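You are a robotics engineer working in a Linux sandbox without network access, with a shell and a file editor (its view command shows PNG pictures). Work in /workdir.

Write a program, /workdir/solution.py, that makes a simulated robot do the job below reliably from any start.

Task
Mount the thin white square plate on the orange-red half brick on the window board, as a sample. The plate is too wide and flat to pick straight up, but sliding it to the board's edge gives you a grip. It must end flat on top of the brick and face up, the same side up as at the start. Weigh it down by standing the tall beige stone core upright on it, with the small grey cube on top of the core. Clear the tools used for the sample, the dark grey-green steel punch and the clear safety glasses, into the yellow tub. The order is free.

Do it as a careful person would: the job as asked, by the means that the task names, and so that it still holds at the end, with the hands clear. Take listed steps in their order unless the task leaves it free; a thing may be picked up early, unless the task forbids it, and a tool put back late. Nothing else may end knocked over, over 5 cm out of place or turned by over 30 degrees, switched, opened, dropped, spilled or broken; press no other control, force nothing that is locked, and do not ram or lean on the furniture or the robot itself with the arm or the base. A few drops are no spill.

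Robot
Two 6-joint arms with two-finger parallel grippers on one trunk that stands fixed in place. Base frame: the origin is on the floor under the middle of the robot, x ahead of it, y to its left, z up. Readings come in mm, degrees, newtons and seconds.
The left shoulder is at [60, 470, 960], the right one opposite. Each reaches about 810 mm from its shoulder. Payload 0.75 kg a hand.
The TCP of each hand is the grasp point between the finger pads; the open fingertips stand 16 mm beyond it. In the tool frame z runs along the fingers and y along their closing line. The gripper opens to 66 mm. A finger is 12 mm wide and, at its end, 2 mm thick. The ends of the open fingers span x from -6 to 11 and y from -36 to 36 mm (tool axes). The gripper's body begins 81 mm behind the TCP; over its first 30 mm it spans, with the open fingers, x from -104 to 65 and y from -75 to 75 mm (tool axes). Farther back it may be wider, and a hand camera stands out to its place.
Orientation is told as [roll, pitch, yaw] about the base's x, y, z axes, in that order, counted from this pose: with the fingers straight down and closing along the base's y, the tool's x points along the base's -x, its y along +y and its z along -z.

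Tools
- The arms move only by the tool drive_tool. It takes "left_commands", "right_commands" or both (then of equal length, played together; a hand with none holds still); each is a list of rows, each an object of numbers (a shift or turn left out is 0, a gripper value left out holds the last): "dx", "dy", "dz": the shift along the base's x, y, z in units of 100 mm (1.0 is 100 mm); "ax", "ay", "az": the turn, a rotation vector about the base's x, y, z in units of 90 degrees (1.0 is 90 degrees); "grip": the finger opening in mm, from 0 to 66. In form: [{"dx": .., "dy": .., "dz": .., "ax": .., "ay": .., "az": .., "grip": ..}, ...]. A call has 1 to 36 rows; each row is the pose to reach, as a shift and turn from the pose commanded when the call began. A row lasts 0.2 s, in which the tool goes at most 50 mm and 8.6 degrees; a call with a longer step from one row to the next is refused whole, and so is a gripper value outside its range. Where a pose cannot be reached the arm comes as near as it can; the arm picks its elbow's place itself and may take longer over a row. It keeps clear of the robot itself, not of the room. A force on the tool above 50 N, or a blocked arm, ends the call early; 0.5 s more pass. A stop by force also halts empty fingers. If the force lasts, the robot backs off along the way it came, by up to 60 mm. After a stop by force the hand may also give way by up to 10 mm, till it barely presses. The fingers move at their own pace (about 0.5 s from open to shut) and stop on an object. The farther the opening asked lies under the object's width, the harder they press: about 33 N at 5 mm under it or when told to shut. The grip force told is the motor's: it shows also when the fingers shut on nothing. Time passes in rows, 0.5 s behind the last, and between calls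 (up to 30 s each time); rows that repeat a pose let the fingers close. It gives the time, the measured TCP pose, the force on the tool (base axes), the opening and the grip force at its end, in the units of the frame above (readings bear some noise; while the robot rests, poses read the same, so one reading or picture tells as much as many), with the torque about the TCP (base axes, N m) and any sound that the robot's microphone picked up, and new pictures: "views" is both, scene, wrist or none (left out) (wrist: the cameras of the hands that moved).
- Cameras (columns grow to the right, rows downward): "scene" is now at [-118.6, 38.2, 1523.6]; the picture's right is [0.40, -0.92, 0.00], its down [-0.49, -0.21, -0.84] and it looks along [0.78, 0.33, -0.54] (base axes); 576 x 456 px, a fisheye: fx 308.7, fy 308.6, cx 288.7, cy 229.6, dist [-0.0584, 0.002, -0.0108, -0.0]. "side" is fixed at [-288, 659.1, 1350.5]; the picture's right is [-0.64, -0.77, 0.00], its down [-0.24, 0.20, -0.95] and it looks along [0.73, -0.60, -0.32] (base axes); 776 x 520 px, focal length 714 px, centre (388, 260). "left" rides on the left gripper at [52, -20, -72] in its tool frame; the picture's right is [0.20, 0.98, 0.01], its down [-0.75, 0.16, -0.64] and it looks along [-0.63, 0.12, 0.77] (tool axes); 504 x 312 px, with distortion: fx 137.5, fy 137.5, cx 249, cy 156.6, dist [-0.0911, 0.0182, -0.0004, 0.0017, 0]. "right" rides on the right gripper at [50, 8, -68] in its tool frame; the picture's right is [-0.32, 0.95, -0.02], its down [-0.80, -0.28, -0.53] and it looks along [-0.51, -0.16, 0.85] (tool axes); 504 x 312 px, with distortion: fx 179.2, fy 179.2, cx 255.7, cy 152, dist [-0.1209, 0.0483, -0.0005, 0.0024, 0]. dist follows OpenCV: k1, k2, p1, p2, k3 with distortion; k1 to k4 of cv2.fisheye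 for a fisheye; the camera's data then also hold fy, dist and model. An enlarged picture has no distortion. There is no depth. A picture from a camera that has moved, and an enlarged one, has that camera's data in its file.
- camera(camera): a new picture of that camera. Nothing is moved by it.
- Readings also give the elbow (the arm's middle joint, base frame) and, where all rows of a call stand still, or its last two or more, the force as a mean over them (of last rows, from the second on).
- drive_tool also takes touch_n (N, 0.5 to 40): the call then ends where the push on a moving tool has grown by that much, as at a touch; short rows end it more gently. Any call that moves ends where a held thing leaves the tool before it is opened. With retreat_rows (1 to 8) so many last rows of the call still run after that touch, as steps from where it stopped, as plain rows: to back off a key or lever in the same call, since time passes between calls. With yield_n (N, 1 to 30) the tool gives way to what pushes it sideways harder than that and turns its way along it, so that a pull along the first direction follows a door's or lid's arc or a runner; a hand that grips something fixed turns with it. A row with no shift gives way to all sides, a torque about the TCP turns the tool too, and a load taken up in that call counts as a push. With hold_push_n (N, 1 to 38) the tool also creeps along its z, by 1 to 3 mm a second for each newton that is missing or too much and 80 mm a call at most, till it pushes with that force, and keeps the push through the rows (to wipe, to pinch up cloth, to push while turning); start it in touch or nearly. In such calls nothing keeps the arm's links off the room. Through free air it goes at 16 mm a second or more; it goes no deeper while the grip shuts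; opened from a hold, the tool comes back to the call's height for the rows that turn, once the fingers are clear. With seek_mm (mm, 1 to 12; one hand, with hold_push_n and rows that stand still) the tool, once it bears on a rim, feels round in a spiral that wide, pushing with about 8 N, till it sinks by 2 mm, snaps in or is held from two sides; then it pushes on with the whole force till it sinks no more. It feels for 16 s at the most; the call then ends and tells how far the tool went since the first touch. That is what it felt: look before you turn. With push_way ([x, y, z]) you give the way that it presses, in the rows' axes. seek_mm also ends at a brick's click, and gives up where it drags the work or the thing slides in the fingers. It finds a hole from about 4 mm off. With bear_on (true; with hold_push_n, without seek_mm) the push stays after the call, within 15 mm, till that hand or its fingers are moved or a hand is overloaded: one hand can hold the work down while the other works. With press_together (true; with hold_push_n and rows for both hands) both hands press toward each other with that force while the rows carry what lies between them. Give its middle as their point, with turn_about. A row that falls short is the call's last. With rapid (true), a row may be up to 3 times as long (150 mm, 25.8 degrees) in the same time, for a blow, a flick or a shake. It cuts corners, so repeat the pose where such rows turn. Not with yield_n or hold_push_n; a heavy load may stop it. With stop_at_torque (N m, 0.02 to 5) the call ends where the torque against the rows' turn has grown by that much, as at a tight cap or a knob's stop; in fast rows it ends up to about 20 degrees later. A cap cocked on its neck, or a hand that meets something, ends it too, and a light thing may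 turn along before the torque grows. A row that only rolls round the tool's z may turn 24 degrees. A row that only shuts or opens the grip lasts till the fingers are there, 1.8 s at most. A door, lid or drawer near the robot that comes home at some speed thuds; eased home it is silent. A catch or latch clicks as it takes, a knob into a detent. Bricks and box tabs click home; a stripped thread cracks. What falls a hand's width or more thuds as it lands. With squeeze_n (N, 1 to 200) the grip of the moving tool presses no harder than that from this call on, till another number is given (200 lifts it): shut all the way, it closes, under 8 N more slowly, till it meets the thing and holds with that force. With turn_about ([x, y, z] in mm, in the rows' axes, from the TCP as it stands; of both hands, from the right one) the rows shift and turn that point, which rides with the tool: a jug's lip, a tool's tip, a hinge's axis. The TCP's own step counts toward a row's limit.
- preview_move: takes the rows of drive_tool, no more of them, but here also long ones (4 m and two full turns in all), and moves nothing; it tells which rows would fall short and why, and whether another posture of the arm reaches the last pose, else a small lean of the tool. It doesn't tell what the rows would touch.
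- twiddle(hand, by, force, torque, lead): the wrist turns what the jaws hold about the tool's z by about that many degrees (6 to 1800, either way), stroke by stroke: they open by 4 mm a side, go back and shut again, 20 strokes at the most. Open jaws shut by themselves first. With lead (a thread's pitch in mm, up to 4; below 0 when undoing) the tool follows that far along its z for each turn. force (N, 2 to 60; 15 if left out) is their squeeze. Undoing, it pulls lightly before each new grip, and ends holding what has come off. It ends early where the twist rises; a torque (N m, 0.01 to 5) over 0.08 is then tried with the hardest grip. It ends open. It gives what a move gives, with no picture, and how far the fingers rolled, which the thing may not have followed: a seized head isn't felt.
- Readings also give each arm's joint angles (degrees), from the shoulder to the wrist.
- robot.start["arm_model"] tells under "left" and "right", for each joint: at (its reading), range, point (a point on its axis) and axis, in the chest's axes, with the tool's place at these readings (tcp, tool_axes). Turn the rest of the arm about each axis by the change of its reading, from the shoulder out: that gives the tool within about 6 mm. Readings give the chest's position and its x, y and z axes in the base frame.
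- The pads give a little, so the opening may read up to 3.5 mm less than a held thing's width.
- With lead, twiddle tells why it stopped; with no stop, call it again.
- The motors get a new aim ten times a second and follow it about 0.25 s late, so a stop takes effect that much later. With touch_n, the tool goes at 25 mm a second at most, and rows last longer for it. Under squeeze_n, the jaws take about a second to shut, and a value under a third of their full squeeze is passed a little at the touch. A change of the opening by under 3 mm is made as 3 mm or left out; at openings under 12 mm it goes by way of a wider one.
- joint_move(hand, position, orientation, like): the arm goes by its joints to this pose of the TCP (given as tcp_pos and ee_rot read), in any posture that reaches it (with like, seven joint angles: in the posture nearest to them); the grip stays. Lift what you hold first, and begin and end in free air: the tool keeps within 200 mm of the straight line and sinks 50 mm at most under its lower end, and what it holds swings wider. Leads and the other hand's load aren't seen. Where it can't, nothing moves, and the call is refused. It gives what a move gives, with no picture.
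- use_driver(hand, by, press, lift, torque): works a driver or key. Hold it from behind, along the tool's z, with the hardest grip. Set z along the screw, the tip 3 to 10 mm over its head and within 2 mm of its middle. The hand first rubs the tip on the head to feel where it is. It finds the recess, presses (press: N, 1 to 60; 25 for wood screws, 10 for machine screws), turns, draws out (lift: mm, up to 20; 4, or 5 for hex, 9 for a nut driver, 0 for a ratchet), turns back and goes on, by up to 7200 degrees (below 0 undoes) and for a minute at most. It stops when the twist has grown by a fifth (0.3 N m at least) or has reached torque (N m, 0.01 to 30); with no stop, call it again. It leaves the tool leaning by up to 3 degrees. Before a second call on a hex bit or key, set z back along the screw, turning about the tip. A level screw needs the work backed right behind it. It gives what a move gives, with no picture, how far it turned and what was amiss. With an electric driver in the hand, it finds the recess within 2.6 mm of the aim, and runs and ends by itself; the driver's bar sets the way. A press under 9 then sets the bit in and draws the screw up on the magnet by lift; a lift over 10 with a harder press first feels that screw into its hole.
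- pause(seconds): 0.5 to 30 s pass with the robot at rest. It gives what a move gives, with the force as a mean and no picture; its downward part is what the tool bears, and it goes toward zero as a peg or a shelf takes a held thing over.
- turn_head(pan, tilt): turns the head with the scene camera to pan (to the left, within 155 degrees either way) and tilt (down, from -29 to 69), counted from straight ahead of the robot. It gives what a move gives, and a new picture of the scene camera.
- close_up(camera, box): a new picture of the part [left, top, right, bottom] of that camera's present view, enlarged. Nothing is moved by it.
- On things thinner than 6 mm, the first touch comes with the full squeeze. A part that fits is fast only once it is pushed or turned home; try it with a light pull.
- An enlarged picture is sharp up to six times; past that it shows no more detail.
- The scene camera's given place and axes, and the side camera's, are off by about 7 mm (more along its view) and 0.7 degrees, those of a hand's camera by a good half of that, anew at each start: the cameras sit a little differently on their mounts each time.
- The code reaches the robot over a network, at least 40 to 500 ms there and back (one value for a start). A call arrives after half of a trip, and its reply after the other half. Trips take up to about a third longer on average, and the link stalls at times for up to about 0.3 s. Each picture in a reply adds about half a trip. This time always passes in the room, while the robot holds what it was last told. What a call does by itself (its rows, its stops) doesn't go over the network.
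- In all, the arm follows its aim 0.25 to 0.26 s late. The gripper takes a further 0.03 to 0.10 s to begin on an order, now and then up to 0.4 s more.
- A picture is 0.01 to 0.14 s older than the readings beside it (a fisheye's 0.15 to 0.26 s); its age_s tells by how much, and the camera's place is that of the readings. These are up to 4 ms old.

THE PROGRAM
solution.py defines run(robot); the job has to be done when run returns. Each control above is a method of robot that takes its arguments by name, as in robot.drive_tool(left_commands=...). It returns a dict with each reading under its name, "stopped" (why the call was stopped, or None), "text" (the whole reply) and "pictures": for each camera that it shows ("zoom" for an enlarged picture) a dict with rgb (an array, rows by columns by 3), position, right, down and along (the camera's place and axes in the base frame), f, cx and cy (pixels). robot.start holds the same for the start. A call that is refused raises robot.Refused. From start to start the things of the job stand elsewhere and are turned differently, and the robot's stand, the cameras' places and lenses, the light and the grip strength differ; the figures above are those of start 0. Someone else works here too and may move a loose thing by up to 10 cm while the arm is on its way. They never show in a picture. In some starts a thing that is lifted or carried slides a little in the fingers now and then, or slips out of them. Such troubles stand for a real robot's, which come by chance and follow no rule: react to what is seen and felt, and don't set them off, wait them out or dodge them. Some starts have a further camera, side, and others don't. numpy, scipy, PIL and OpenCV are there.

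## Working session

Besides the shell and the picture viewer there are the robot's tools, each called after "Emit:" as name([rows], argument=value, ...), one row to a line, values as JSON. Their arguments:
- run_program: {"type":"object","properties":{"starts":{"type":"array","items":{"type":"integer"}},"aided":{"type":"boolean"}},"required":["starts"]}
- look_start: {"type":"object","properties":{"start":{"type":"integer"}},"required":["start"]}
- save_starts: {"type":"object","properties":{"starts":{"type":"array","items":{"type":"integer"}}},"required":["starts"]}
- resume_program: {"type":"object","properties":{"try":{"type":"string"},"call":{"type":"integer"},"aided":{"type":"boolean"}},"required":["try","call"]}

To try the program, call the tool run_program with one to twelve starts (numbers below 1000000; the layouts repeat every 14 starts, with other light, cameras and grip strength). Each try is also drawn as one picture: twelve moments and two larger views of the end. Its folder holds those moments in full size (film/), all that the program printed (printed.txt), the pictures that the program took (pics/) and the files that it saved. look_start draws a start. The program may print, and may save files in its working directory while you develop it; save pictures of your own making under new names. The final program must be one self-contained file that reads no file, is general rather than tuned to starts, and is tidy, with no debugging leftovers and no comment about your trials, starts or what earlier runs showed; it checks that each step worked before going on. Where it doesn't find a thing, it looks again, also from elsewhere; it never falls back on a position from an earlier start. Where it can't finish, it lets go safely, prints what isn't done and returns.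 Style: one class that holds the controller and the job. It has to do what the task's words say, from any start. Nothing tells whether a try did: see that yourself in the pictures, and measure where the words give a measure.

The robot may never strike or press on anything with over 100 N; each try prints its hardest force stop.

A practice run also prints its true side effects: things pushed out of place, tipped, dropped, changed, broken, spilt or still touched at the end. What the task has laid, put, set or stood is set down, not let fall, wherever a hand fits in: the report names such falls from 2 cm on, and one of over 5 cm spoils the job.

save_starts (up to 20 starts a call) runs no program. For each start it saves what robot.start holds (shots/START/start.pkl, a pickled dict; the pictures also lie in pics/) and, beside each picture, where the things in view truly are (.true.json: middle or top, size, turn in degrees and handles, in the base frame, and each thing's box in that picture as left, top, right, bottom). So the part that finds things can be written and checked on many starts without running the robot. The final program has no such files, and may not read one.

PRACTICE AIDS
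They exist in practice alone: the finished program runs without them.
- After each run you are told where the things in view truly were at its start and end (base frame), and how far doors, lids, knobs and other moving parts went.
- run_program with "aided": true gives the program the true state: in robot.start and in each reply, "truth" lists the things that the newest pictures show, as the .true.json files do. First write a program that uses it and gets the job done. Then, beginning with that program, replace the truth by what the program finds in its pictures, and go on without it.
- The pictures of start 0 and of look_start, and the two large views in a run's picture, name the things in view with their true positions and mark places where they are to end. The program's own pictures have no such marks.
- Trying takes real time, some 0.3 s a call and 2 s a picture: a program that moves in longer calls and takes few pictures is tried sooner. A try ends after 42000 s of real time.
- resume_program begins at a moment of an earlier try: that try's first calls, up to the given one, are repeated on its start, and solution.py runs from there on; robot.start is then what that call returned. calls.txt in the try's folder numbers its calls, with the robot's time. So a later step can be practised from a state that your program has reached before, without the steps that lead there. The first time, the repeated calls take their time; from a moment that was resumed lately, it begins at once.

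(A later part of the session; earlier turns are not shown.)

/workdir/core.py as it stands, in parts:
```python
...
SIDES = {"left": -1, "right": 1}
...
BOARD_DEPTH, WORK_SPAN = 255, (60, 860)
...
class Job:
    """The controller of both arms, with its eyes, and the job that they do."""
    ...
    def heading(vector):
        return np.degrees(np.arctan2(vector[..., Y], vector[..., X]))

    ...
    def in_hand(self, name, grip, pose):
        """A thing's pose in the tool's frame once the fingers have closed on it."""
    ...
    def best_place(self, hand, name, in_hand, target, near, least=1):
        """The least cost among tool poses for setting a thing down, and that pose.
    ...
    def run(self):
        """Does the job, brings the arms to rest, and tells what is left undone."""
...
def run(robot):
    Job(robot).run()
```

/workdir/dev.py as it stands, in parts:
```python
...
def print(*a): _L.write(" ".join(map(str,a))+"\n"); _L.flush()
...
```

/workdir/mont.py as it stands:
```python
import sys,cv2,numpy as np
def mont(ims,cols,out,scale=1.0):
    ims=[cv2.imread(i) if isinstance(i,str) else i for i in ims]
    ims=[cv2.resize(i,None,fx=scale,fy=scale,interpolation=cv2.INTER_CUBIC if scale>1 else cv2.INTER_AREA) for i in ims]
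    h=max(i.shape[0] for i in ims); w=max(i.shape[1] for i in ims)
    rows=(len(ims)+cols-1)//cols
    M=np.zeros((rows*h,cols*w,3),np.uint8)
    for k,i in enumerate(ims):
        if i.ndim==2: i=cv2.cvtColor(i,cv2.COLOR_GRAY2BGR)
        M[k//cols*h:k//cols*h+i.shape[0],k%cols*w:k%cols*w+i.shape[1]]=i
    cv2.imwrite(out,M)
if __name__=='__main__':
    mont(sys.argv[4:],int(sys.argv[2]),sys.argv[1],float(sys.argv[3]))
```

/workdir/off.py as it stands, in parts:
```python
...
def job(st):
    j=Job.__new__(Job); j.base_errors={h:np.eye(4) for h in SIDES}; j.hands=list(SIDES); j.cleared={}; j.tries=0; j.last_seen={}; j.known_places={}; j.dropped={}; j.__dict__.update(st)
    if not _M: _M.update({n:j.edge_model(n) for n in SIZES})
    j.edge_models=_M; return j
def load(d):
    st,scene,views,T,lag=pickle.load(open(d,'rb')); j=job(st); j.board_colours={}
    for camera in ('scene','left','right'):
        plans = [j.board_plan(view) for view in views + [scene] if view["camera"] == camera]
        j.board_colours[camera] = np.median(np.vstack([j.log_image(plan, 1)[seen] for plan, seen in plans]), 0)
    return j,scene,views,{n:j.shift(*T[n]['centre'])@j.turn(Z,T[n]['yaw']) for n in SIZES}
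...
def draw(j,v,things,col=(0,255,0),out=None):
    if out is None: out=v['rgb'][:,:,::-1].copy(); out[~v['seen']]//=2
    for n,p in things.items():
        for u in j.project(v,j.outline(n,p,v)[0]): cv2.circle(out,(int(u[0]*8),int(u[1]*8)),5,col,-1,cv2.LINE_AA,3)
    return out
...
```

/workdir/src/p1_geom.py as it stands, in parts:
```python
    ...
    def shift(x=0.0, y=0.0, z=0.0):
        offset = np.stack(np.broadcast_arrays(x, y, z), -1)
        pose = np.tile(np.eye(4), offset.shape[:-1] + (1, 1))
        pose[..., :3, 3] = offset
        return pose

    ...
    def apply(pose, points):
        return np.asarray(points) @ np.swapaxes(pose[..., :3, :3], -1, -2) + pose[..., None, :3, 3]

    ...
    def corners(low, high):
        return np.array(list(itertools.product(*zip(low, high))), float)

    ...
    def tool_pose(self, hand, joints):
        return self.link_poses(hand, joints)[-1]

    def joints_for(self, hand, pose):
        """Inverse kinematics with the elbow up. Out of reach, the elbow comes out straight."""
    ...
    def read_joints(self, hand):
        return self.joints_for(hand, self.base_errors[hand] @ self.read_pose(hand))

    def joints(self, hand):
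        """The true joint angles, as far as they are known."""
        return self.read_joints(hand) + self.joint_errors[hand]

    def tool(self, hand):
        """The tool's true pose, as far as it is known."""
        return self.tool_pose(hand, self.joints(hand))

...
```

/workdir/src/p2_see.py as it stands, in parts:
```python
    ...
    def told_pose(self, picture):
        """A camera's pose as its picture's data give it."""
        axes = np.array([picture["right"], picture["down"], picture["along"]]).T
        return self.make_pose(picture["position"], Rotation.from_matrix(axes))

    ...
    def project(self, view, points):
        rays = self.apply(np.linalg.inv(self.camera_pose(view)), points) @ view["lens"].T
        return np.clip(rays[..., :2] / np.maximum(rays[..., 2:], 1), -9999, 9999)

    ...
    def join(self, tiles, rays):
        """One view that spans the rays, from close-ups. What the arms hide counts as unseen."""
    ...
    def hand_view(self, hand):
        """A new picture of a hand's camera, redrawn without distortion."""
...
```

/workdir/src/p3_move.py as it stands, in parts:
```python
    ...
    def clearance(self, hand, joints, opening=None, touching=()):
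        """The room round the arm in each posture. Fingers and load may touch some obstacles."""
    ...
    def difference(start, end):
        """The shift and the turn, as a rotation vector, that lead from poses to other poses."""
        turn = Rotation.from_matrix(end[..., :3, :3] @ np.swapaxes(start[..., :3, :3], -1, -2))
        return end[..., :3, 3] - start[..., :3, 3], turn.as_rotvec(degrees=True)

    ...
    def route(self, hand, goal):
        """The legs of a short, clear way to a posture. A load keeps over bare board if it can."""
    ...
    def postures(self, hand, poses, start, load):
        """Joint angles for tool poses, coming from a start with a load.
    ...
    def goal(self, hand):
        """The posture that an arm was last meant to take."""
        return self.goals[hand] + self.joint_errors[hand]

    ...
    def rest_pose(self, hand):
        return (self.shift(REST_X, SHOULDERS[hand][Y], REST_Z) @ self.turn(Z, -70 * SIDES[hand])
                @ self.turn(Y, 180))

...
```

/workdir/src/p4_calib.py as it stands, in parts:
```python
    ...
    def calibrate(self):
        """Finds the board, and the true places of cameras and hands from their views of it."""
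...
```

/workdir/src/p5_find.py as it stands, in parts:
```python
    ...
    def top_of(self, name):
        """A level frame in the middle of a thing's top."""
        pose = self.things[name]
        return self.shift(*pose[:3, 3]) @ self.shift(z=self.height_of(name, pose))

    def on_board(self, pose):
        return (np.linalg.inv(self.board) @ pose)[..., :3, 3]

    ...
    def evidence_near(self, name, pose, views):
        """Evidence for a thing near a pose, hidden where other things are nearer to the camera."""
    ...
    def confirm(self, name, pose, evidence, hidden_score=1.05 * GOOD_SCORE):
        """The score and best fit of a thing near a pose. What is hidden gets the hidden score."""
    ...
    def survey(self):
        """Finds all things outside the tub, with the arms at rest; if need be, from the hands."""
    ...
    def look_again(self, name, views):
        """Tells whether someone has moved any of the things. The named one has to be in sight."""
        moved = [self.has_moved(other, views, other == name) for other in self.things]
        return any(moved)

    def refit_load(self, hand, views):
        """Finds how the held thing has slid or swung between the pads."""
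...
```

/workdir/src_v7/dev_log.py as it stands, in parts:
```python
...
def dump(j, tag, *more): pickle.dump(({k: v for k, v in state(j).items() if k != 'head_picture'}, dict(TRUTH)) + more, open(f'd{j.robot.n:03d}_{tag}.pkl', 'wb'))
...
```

View /workdir/v/seq.png

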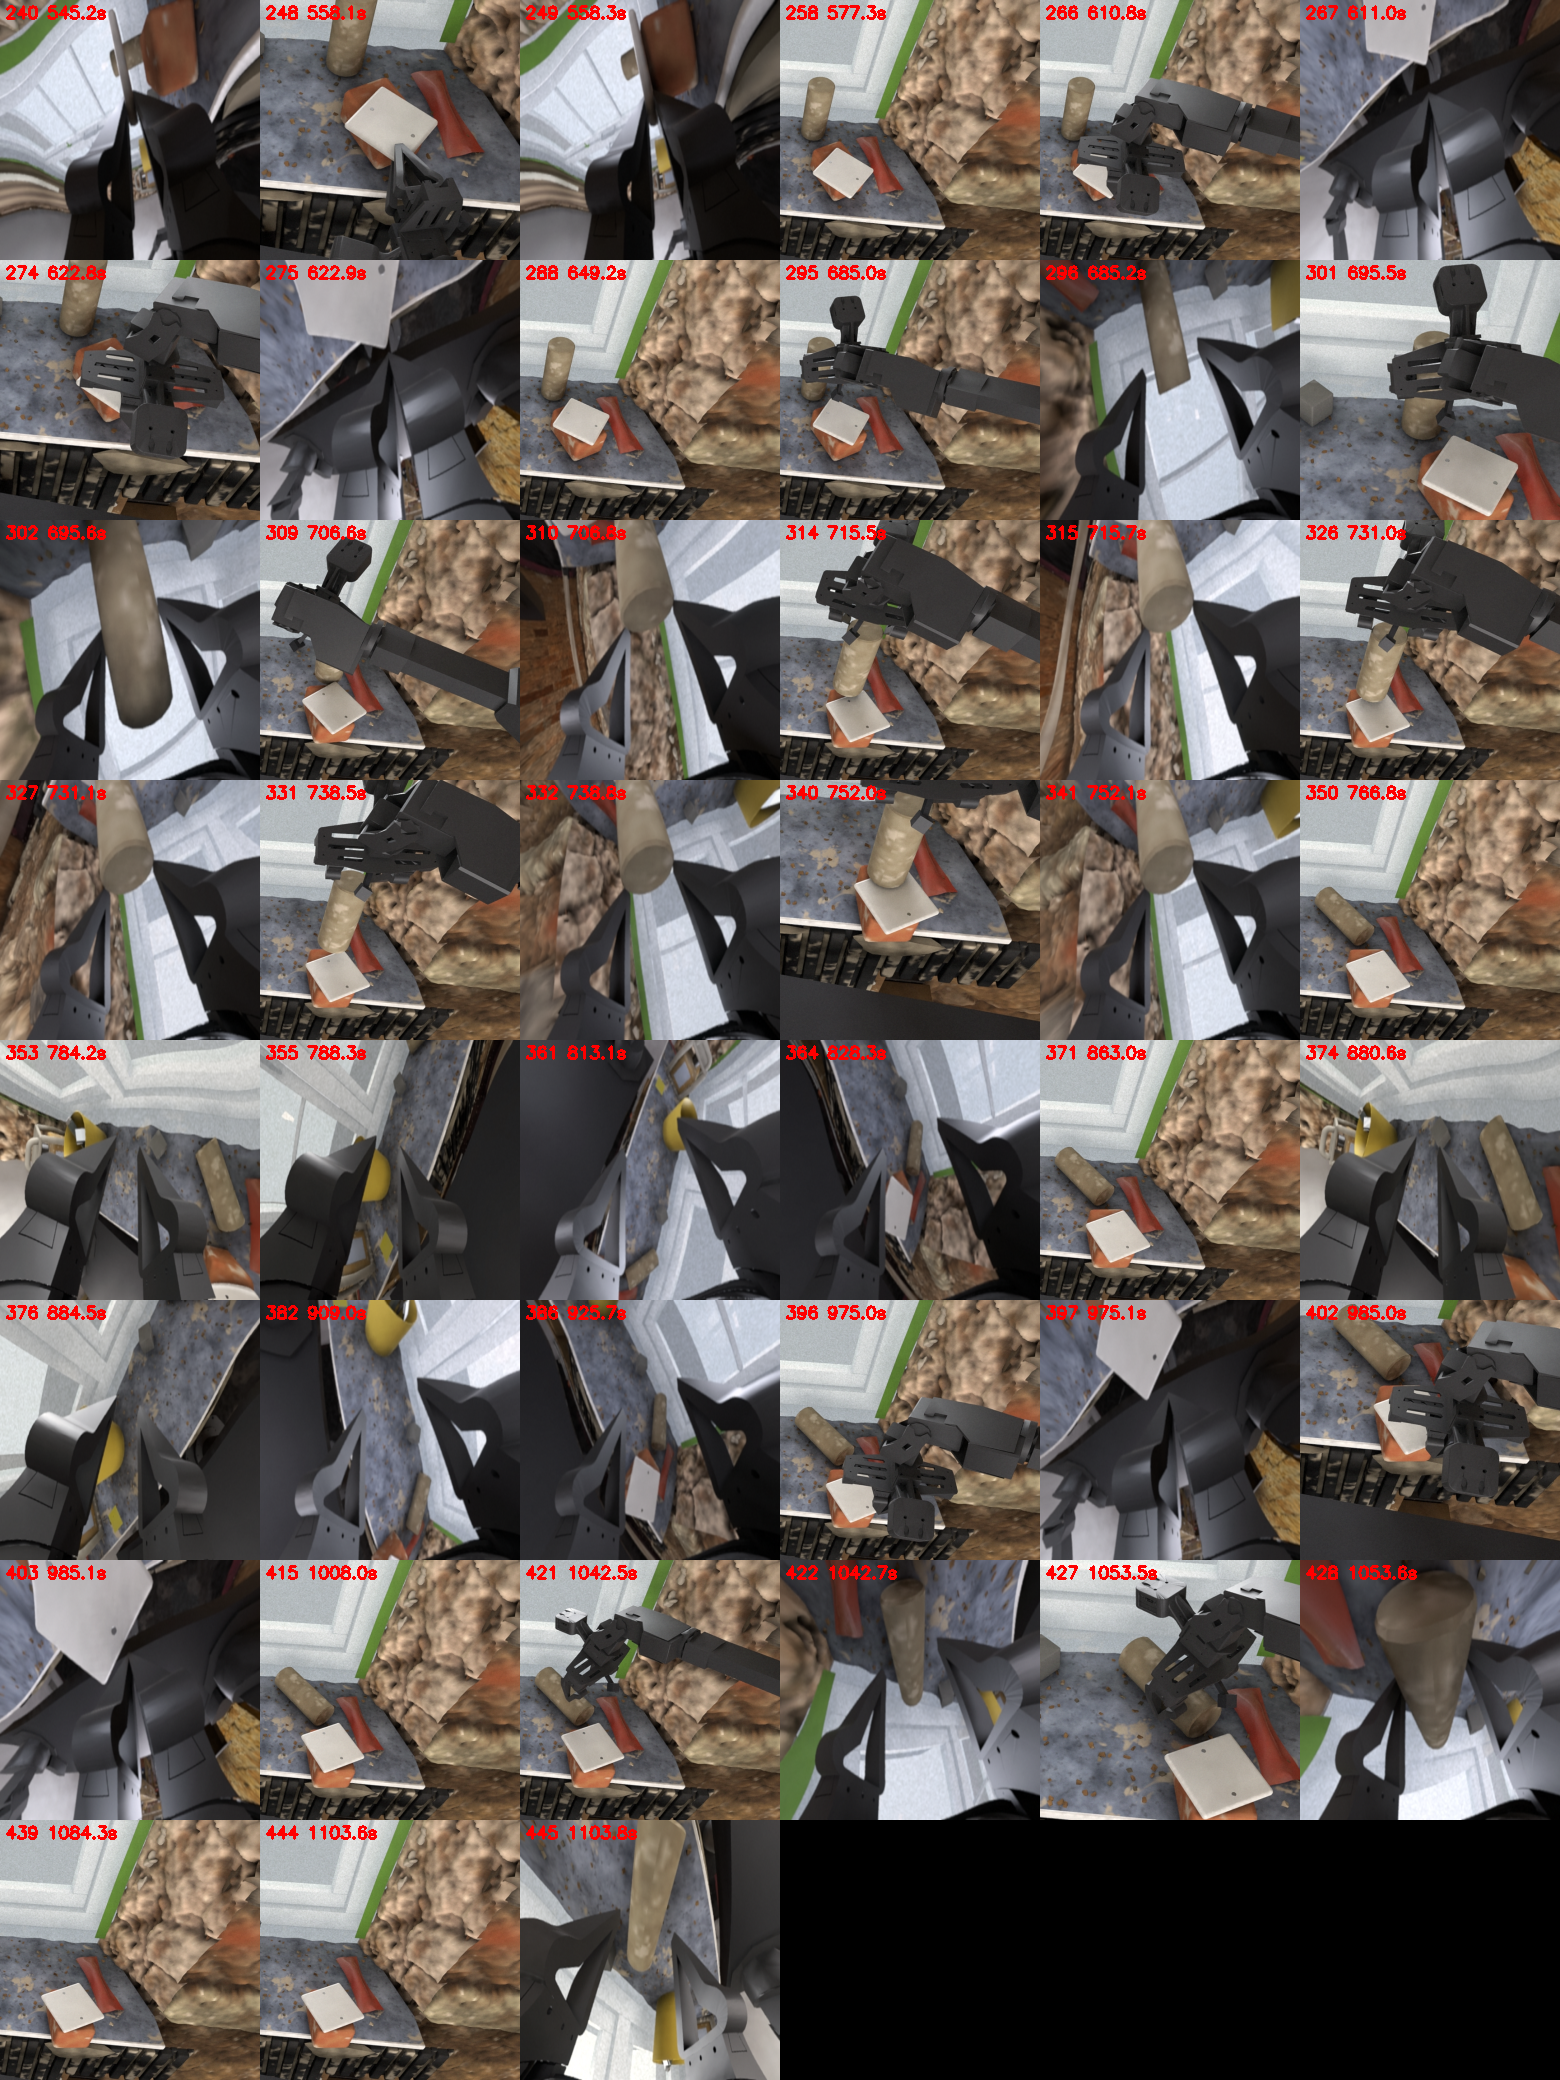

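View /workdir/v/stops029.png

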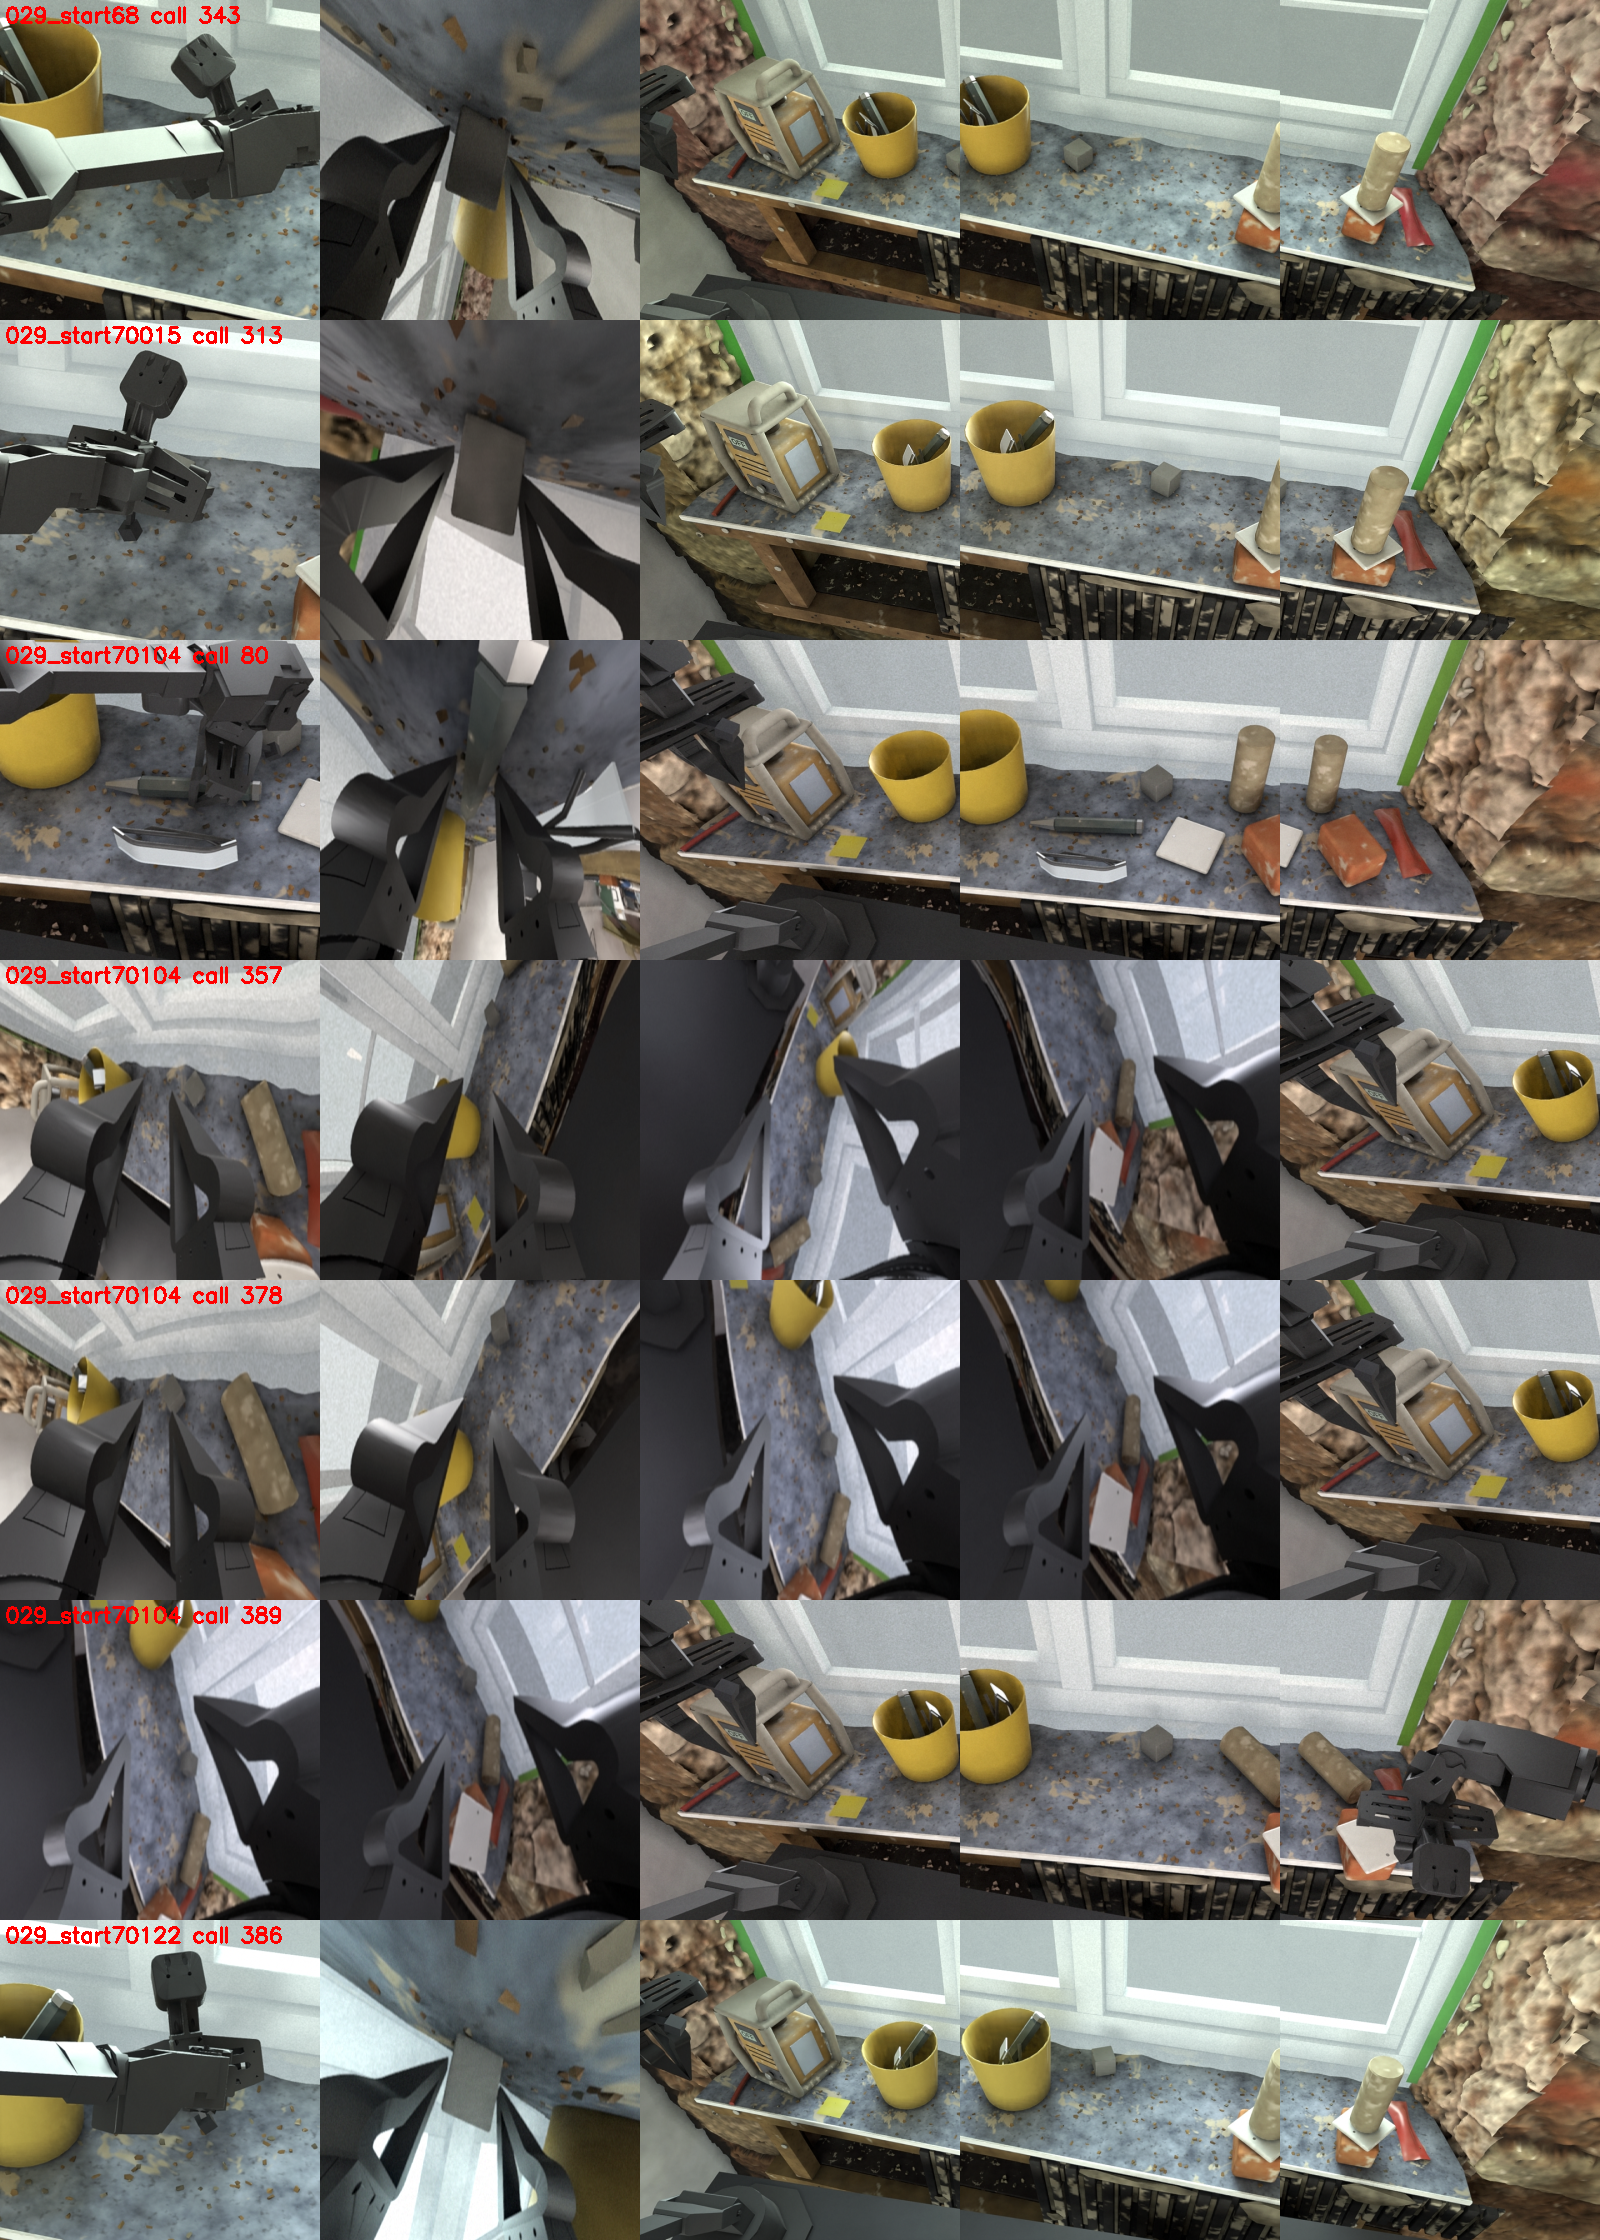

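```bash
cd /workdir; cat off.py src/dev_log.py full.py x3.py; sed -n 296,345p runs/029_start70104/calls.txt | awk '{printf "%s:%s:%s ", $1,$2,substr($4,1,2)}'; ls runs/029_start70104/pics | sed -n 1,16p | tr '\n' ' '; cat runs/029_start70104/pics/010_zoom.json
```

```text
import pickle,time,glob,sys
from core import *
from mont import mont
np.set_printoptions(precision=1,suppress=True,linewidth=170)
_M={}
def job(st):
    j=Job.__new__(Job); j.base_errors={h:np.eye(4) for h in SIDES}; j.hands=list(SIDES); j.cleared={}; j.tries=0; j.last_seen={}; j.known_places={}; j.dropped={}; j.__dict__.update(st)
    if not _M: _M.update({n:j.edge_model(n) for n in SIZES})
    j.edge_models=_M; return j
def load(d):
    st,scene,views,T,lag=pickle.load(open(d,'rb')); j=job(st); j.board_colours={}
    for camera in ('scene','left','right'):
        plans = [j.board_plan(view) for view in views + [scene] if view["camera"] == camera]
        j.board_colours[camera] = np.median(np.vstack([j.log_image(plan, 1)[seen] for plan, seen in plans]), 0)
    return j,scene,views,{n:j.shift(*T[n]['centre'])@j.turn(Z,T[n]['yaw']) for n in SIZES}
CALS=sorted(glob.glob('runs/*/cal.pkl'))
def draw(j,v,things,col=(0,255,0),out=None):
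    if out is None: out=v['rgb'][:,:,::-1].copy(); out[~v['seen']]//=2
    for n,p in things.items():
        for u in j.project(v,j.outline(n,p,v)[0]): cv2.circle(out,(int(u[0]*8),int(u[1]*8)),5,col,-1,cv2.LINE_AA,3)
    return out
def loadd(f):
    d=pickle.load(open(f,'rb')); j=job(d[0]); T={n:j.shift(*d[1][n]['centre'])@j.turn(Z,d[1][n]['yaw']) for n in SIZES if n in d[1]}
    return (j,T)+tuple(d[2:])
PARTS='f f k k rail d405 cam motor wrist fore upper'.split()
def why(j,h,pose,opening,touching):
    q=j.joints_for(h,pose[None]); links=j.link_poses(h,q); R=[]
    for k,(link,b) in enumerate(j.arm_parts(h,opening)):
        for o in j.obstacles(touching if k<2 else ()):
            R.append((j.gap(links[link],j.surface_points(b,9),[o],60)[0]-(0 if k<2 else 2 if link==3 else 10),PARTS[k],o[0]))
    r=min(R); return '%s-%s %.0f lee%.0f'%(r[1],r[2],r[0],j.leeway(h,q)[0])

# ======== dev only
import pickle, time, traceback
np.set_printoptions(precision=1, suppress=True, linewidth=170)
_L = open("log.txt", "w")
def log(*a): _L.write(" ".join(map(str, a)) + "\n"); _L.flush()
TRUTH = {}; JOB = [None]
class Spy:
    def __init__(s, robot): s.r = robot; s.start = robot.start; s.Refused = robot.Refused; s.n = 0; s.note(robot.start)
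    def note(s, r):
        for t in r.get('truth') or []:
            n = t['name'].split()[-1]; old = TRUTH.get(n); TRUTH[n] = t
            if old and n != 'casement' and 'centre' in t and np.linalg.norm(np.subtract(t['centre'], old['centre'])) > 2 and n not in [h[0] for h in JOB[0].held.values()]:
                log('  ~ truth', s.n, n, 'moved', np.subtract(t['centre'], old['centre']).round(), 'tilt', t.get('tilt'))
    def __getattr__(s, k):
        f = getattr(s.r, k)
        def g(**kw):
            r = f(**kw); s.n += 1; s.note(r)

            extra = [l for l in r['text'].split('\n') if l and not l.startswith(('left_', 'right_', 't:', 'chest', 'head pan')) and 'joints allow' not in l and 'stops so far' not in l]
            if k in ('drive_tool',) and extra: log('  #', s.n, ' | '.join(extra)[:300])
            return r
        return g
_follow = Job.follow
def follow(self, hand, path, pace):
    q0 = self.joints(hand)
    _follow(self, hand, path, pace)
    q = self.joints(hand); T = self.tool_pose(hand, path[-1]); d, r = self.difference(T, self.tool(hand))
    log(f"   {self.robot.n} t{self.reading['t']:.0f} {hand[0]}{'' if pace > 20 else '*'} to", (np.linalg.inv(self.board) @ T)[:3, 3], 'err', d, 'rot %.1f' % np.linalg.norm(r), 'q', q.round().astype(int), 'F', np.round(self.reading[hand + '_contact_force']).astype(int), 'w', self.opening(hand))
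Job.follow = follow
STATE = ('mounts', 'mount_errors', 'joint_errors', 'base_errors', 'hands', 'cleared', 'aims', 'lags', 'trim', 'goals', 'slack', 'last_grip', 'nudges', 'dropped', 'tries', 'known_places', 'last_seen', 'board', 'board_colours', 'things', 'held')
def state(j):
    d = {k: getattr(j, k) for k in STATE}; d['head_picture'] = j.head_picture; d['reading'] = {k: v for k, v in j.reading.items() if k != 'pictures'}; return d
def slim(v): return {k: x for k, x in v.items() if k != 'edges'}
def tb(): log(''.join(l for l in traceback.format_exc().splitlines(True) if not l.strip().startswith(('~', '^'))))
NPIC = [0]
def draw(j, v, things, col=(0, 255, 0), out=None):
    if out is None: out = v['rgb'][:, :, ::-1].copy(); out[~v['seen']] = out[~v['seen']] * 0.7
    for n, p in things.items():
        for u in j.project(v, j.outline(n, p, v)[0]): cv2.circle(out, (int(u[0] * 8), int(u[1] * 8)), 5, col, -1, cv2.LINE_AA, 3)
    return out
def snap(j, tag, views, things):
    ims = [draw(j, v, things) for v in views]; h = max(i.shape[0] for i in ims)
    cv2.imwrite(f'd{j.robot.n:03d}_{tag}.jpg', np.hstack([np.pad(i, ((0, h - i.shape[0]), (0, 0), (0, 0))) for i in ims]))
def dump(j, tag, *more): pickle.dump(({k: v for k, v in state(j).items() if k != 'head_picture'}, dict(TRUTH)) + more, open(f'd{j.robot.n:03d}_{tag}.pkl', 'wb'))
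def where(j, n, p):
    t = TRUTH.get(n); s = f"{n[:3]}{j.on_board(p).round().astype(int)}"
    return s + (f"e{(p[:3, 3] - t['centre']).round().astype(int)}" if t else '')
def wrap(name, before=None, after=None):
    f = getattr(Job, name)
    def g(self, *a, **k):
        try: before and before(self, *a)
        except Exception: tb()
        try: r = f(self, *a, **k)
        except Job.Setback as e:
            if not hasattr(e, 'seen'): e.seen = 1; log('!! SETBACK in', name, e)
            raise
        try: after and after(self, r, *a)
        except Exception: tb()
        return r
    setattr(Job, name, g)
LAST = {}
wrap('scene_view', after=lambda j, r, *a: LAST.update(scene=r))
wrap('locate', after=lambda j, r, n, *a: LAST.update({n: r[0]}))
wrap('survey', after=lambda j, r: (log(f"SURVEY {j.robot.n} cpu{time.process_time():.0f}", *[where(j, n, p) + '%.2f' % LAST[n] for n, p in j.things.items()]), snap(j, 'survey', [LAST['scene']], j.things), dump(j, 'survey', [slim(LAST['scene'])])))
def scs(j, n, p, views): return ' '.join('%s:%.2f' % (e[0]['camera'][0], j.confirm(n, p, [e])[0]) for e in j.evidence_near(n, p, views))
def _lb(j, n, views):
    dump(j, 're_' + n, [slim(v) for v in views])
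    if n in j.things: log(' look', where(j, n, j.things[n]), scs(j, n, j.things[n], views))
def _la(j, r, n, views):
    snap(j, 're_' + n, views, j.things)
    if n in j.things: log('    ->', where(j, n, j.things[n]))
wrap('look_again', _lb, _la)
def _b(j, h, views): LAST['ih'] = j.held[h][1]; dump(j, 'held', [slim(v) for v in views])
def _a(j, r, h, views):
    n, ih = j.held[h]; p = j.tool(h) @ ih; log(' refit', where(j, n, p), 'moved', *j.difference(LAST['ih'], ih), scs(j, n, p, views), 'tilt', TRUTH.get(n, {}).get('tilt')); snap(j, 'held', views, {n: p})
wrap('refit_load', _b, _a)
def desc(j, p): return 'b%.0f l%.0f' % (j.heading(p[:3, 2]), np.degrees(np.arccos(np.clip(-p[2, 2], -1, 1))))
wrap('best_slide', after=lambda j, r, n: log('SLIDE', n, r[2]))
wrap('take_hold', before=lambda j, n, h, g: log('PICK', n, h, desc(j, g)))
wrap('put', before=lambda j, h, *a: log('PUT', j.held[h][0], *a))
wrap('drag_plate', before=lambda j, way, *a: log('DRAG', np.ravel(way)))
wrap('push_plate', before=lambda j, way, *a: log('PUSH', np.ravel(way)))
wrap('set_fingers', after=lambda j, r, h, o, **k: log(f"   {j.robot.n} fingers {o} -> {j.opening(h)} force {j.reading[h + '_grip_force']}"))
wrap('calibrate', after=lambda j, r: (log('CAL', j.robot.n, j.board[:3, 3], j.hands, j.joint_errors), pickle.dump(state(j), open('state.pkl', 'wb'))))
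def resumed(robot, path):
    st = pickle.load(open(path, 'rb'))
    if isinstance(st, tuple): st = {**pickle.load(open(path.rsplit('/', 1)[0] + '/state.pkl', 'rb')), **st[0]}
    j = Job.__new__(Job); j.tries = 0; j.last_seen = {}; j.known_places = {}; j.dropped = {}; j.__dict__.update(st); j.robot = Spy(robot); j.edge_models = {n: j.edge_model(n) for n in SIZES}; JOB[0] = j
    j.reading = j.robot.pause(seconds=0.5)
    return j
wrap('feel', before=lambda j, h, p, *a: log(' FEEL', desc(j, p), j.on_board(p)), after=lambda j, r, h, p, *a: log('  felt at', (j.tool(h) - p)[:3, 3]))
wrap('advance', before=lambda j, n: log('ADVANCE', n, 'cpu%.0f' % time.process_time()))
def _hb(j, n, views, *a):
    if not a: dump(j, 'last_' + n, [slim(v) for v in views]); snap(j, 'last_' + n, views, {n: j.things[n]}); log(' last', n, scs(j, n, j.things[n], views))
wrap('has_moved', _hb, after=lambda j, r, n, *a: r and log('  HAS MOVED', where(j, n, j.things[n])))
def run(robot):
    try:
        JOB[0] = j = Job(Spy(robot)); j.run()
    except Exception: tb(); raise
    log('END', j.robot.n, j.reading['t'], time.process_time())
def run(robot):
    try:
        j=resumed(robot,'/workdir/runs/022_start27/d218_survey.pkl')
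        j.advance('core'); j.survey()
        if np.linalg.norm(j.way_to_middle())>8: j.advance('core'); j.survey()
        j.push_plate(np.array([0,-20.])); j.survey()
        j.push_plate(j.way_to_middle()); j.survey()
    except Exception: tb(); raise
296:685.2:ca 297:691.3:dr 298:692.6:dr 299:694.2:dr 300:695.4:dr 301:695.5:cl 302:695.6:ca 303:698.8:dr 304:701.0:dr 305:703.5:dr 306:706.3:dr 307:706.4:cl 308:706.5:cl 309:706.6:cl 310:706.8:ca 311:715.2:dr 312:715.3:cl 313:715.4:cl 314:715.5:cl 315:715.7:ca 316:722.9:dr 317:723.9:dr 318:724.8:dr 319:726.0:dr 320:727.0:dr 321:728.0:dr 322:729.0:dr 323:730.7:dr 324:730.8:cl 325:730.9:cl 326:731.0:cl 327:731.1:ca 328:738.3:dr 329:738.3:cl 330:738.4:cl 331:738.5:cl 332:738.8:ca 333:745.6:dr 334:746.8:dr 335:747.9:dr 336:748.9:dr 337:749.9:dr 338:750.9:dr 339:751.9:dr 340:752.0:cl 341:752.1:ca 342:755.0:dr 343:757.8:dr 344:761.0:dr 345:762.9:dr 000_left.json 000_left.png 000_right.json 000_right.png 000_scene.json 000_scene.png 000_side.json 000_side.png 009_scene.json 009_scene.png 010_zoom.json 010_zoom.png 011_zoom.json 011_zoom.png 012_zoom.json 012_zoom.png {"position": [-124.0, 14.6, 1498.9], "right": [0.1737, -0.9848, 0.0], "down": [-0.7311, -0.1289, -0.67], "along": [0.6598, 0.1164, -0.7424], "f": 758.5, "cx": 698.1, "cy": 282.0, "age_s": 0.233}
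```

```bash
cd /workdir && cat > replay.py <<'E'
"""Rebuilds a Job's knowledge from the pictures of an unaided try."""
from off import *
import json,os
class Tape:
    class Refused(Exception): pass
    def __init__(s,run):
        s.d=f'runs/{run}'; C=[l.split() for l in open(s.d+'/calls.txt')]
        P=[p for p in sorted(glob.glob(s.d+'/pics/*.png'),key=lambda p:int(p.split('/')[-1].split('_')[0])) if not p.split('/')[-1].startswith('000')]
        at=[int(c[0]) for c in C if c[3] in('camera','close_up','turn_head')]; s.P=dict(zip(at,P)); s.kind={k:p.split('_')[-1][:-4] for k,p in s.P.items()}
    def file(s,p): return dict(json.load(open(p[:-4]+'.json')),rgb=cv2.imread(p)[:,:,::-1].copy())
    def pic(s,k): return s.file(s.P[k])
class Re(Job):
    def read_pose(s,h): return s.poses[h]
    def opening(s,h): return s.w[h]
    def at(s,k):
        h=s.tape.kind[k]; s.poses={x:s.rest_pose(x) for x in SIDES}; s.poses[h]=s.told_pose(s.tape.pic(k))@np.linalg.inv(s.mounts[h]); s.goals={x:s.read_joints(x) for x in SIDES}; return h
    def hv(s,k):
        h=s.at(k); s.tape.camera=lambda camera:{'pictures':{h:s.tape.pic(k)}}; return s.hand_view(h)
    def sv(s,last,points=None):
        ks=[last]
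        while s.tape.kind.get(ks[0]-1)=='zoom': ks.insert(0,ks[0]-1)
        if points is None: points=s.apply(s.board,s.corners((-60,WORK_SPAN[0],0),(BOARD_DEPTH,WORK_SPAN[1],260)))
        local=s.apply(np.linalg.inv(s.told_pose(s.head_picture)@s.mount_errors['scene']),points)
        return s.join([s.tape.pic(k) for k in ks],local[:,:2]/local[:,2:])
    def both(s,k): v=s.hv(k); return [s.sv(k-1),v]
    def surv(s,last):
        s.poses={x:s.rest_pose(x) for x in SIDES}; s.rest=lambda h:0; s.board_view=lambda:s.sv(last); s.views_from_hands=lambda n:[]; s.survey()
        for k in('rest','board_view','views_from_hands'): del s.__dict__[k]
def rebuild(run):
    t=Tape(run); f=f'v/re_{run}.pkl'
    if os.path.exists(f): j=job(pickle.load(open(f,'rb'))); j.__class__=Re; j.tape=j.robot=t; return j
    t.start=pickle.load(open('shots/%s/start.pkl'%run.split('start')[1],'rb'))
    j=Job(t); j.__class__=Re; j.tape=t; j.w={h:66 for h in SIDES}; j.poses={h:j.rest_pose(h) for h in SIDES}
    ks=sorted(t.P); j.head_picture=t.pic(ks[0]); hs=[k for k in ks if t.kind[k] in SIDES][:16]
    j.draw_back=lambda h:0; t.turn_head=lambda **k:{'pictures':{'scene':j.head_picture}}
    j.scene_view=lambda p:j.sv(max(k for k in ks if k<hs[0]),p); j.views_from_hands=lambda n:[j.hv(k) for k in hs]
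    j.calibrate()
    for k in('draw_back','scene_view','views_from_hands'): del j.__dict__[k]
    pickle.dump({k:v for k,v in j.__dict__.items() if k not in('tape','robot','edge_models')},open(f,'wb')); return j
E
cat > t40.py <<'E'
from replay import *
j=rebuild('029_start70104'); print(j.board[:3,3],j.joint_errors)
j.surv(258); j.surv(288); print({n:j.on_board(p).round() for n,p in j.things.items()})
v=j.both(296); p=j.things['core']; _,j.things['core']=j.confirm('core',p,j.evidence_near('core',p,v))
h=j.at(302); g=j.tool(h); print('grip',j.on_board(g),j.joints(h),'b%.0f l%.0f'%(j.heading(g[:3,2]),np.degrees(np.arccos(-g[2,2]))))
pickle.dump({k:v for k,v in j.__dict__.items() if k not in('tape','robot','edge_models')},open('v/s70104.pkl','wb'))
j.held[h]='core',j.in_hand('core',g,j.things.pop('core')); j.w[h]=55; ih0=j.held[h][1]
j.goals[h]=j.joints_for(h,j.shift(z=40)@g)-j.joint_errors[h]
c,pose=j.best_place(h,'core',ih0,'plate',j.goal(h),least=-2)
for leg in j.route(h,j.postures(h,j.shift(z=42)@pose,j.goal(h),'core')): print('leg to',j.on_board(j.tool_pose(h,leg[-1])@ih0),j.clearance(h,leg).min())
ims=[]
for k in(310,315,327,332):
    v=j.both(k); before=j.tool(h)@j.held[h][1]; j.refit_load(h,v); p=j.tool(h)@j.held[h][1]
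    print(k,'tool',j.on_board(j.tool(h)),'core',j.on_board(p),'slid',*j.difference(j.tool(h)@ih0,p),['%.2f'%j.confirm('core',p,[e])[0] for e in j.evidence_near('core',p,v)])
    try: print(j.look_again('plate',v),{n:j.on_board(p).round() for n,p in j.things.items() if n in('plate','brick')})
    except Exception as e: print(e)
    a,b=[draw(j,x,{'core':p,**{n:j.things[n] for n in('plate','brick')}},out=draw(j,x,{'core':before},(0,0,255))) for x in v]
    u=j.project(v[0],[p[:3,3]])[0].astype(int); a=np.pad(a,((300,300),(300,300),(0,0)))[u[1]+130:u[1]+570,u[0]+150:u[0]+430]; ims.append(np.hstack([a,b[:,100:500]]))
cv2.imwrite('v/t.png',np.vstack([np.hstack(ims[:2]),np.hstack(ims[2:])]))
E
echo ok
```

```text
ok
```

Emit:
save_starts(starts=[70104,68])

```text
shots/70104: start.pkl, pics/000_scene.true.json, pics/000_right.true.json, pics/000_left.true.json, pics/000_side.true.json
shots/68: start.pkl, pics/000_scene.true.json, pics/000_right.true.json, pics/000_left.true.json, pics/000_side.true.json
```

```bash
cd /workdir && time python t40.py
```

```text
[ 282.6 -308.   866.6] {'left': array([-0.1, -0.1,  0.1,  1.3, -1.3, -0.8]), 'right': array([-0.6,  0.4, -0.1,  1.2,  0. ,  4.3])}
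{'tub': array([180., 692.,  65.]), 'plate': array([136., 197.,   4.]), 'core': array([215., 265.,  72.]), 'cube': array([223., 418.,  20.])}
grip [220.8 265.7  98.4] [ 54.5  29.5  80.  -46.5  36.   64.1] b20 l50Traceback (most recent call last):
  File "/workdir/t40.py", line 9, in <module>
    c,pose=j.best_place(h,'core',ih0,'plate',j.goal(h),least=-2)
           ~~~~~~~~~~~~^^^^^^^^^^^^^^^^^^^^^^^^^^^^^^^^^^^^^^^^^
  File "/workdir/core.py", line 1370, in best_place
    poses, costs = self.places(name, in_hand, target)
                   ~~~~~~~~~~~^^^^^^^^^^^^^^^^^^^^^^^
  File "/workdir/core.py", line 1237, in places
    poses = self.floor_of(target) @ poses @ np.linalg.inv(in_hand) @ self.turn(Y, tilts)
            ~~~~~~~~~~~~~^^^^^^^^
  File "/workdir/core.py", line 1248, in floor_of
    floor[:2, 3] = (floor + self.things["brick"])[:2, 3] / 2
                            ~~~~~~~~~~~^^^^^^^^^
KeyError: 'brick'

real	1m14.325s
user	1m16.079s
sys	0m2.507s
```

View /workdir/v/t.png

```text
The path /workdir/v/t.png does not exist. Please provide a valid path.
```

```bash
cd /workdir && python - <<'E'
s=open('t40.py').read()
s=s.replace("j.surv(258); j.surv(288)","K=j.tape.kind; S=[k for k in K if K[k]=='zoom' and k+1 not in K]; print(S); j.surv([k for k in S if k<240][-1]); j.things['plate']=j.top_of('brick')@j.shift(z=4.5); j.surv(258); j.surv(288)")
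open('t40.py','w').write(s)
E
time python t40.py
```

```text
[ 282.6 -308.   866.6] {'left': array([-0.1, -0.1,  0.1,  1.3, -1.3, -0.8]), 'right': array([-0.6,  0.4, -0.1,  1.2,  0. ,  4.3])}
[10, 58, 87, 135, 193, 216, 258, 288, 350, 371, 415, 439, 477, 517]
{'tub': array([180., 692.,  65.]), 'brick': array([ 86., 219.,  31.]), 'plate': array([ 84., 218.,  66.]), 'core': array([215., 265.,  72.]), 'cube': array([223., 418.,  20.])}
grip [220.8 265.7  98.4] [ 54.5  29.5  80.  -46.5  36.   64.1] b20 l50
leg to [165.4 256.2 194.9] 6.615641511639183
leg to [ 85.1 218.5 185.5] 26.24999809369544
310 tool [ 87.2 218.2 209.8] core [ 94.4 212.5 138.1] slid [  8.7  -5.9 -45.8] [ -7.3 -10.6  -0. ] ['0.37', '0.40']
True {'brick': array([ 86., 219.,  31.]), 'plate': array([ 24., 198.,  66.])}
315 tool [ 60.9 211.6 243.3] core [ 79.  203.7 162. ] slid [ 27.2  -8.  -56.8] [-11.4 -45.7   1. ] ['0.44', '0.28']
True {'brick': array([ 86., 219.,  31.]), 'plate': array([  6., 194.,  66.])}
327 tool [ 50.9 207.7 245. ] core [ 44.7 208.2 161.2] slid [  3.2  -0.5 -59.6] [ -1.3 -17.7   0.1] ['0.48', '0.41']
False {'brick': array([ 86., 219.,  31.]), 'plate': array([  6., 194.,  66.])}
332 tool [ 52.6 208.8 267.8] core [ 46.2 208.8 183. ] slid [  2.9   0.4 -60.5] [  1.8 -16.8  -0. ] ['0.49', '0.44']
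False {'brick': array([ 86., 219.,  31.]), 'plate': array([  6., 194.,  66.])}
real	1m25.590s
user	1m21.794s
sys	0m3.964s
```

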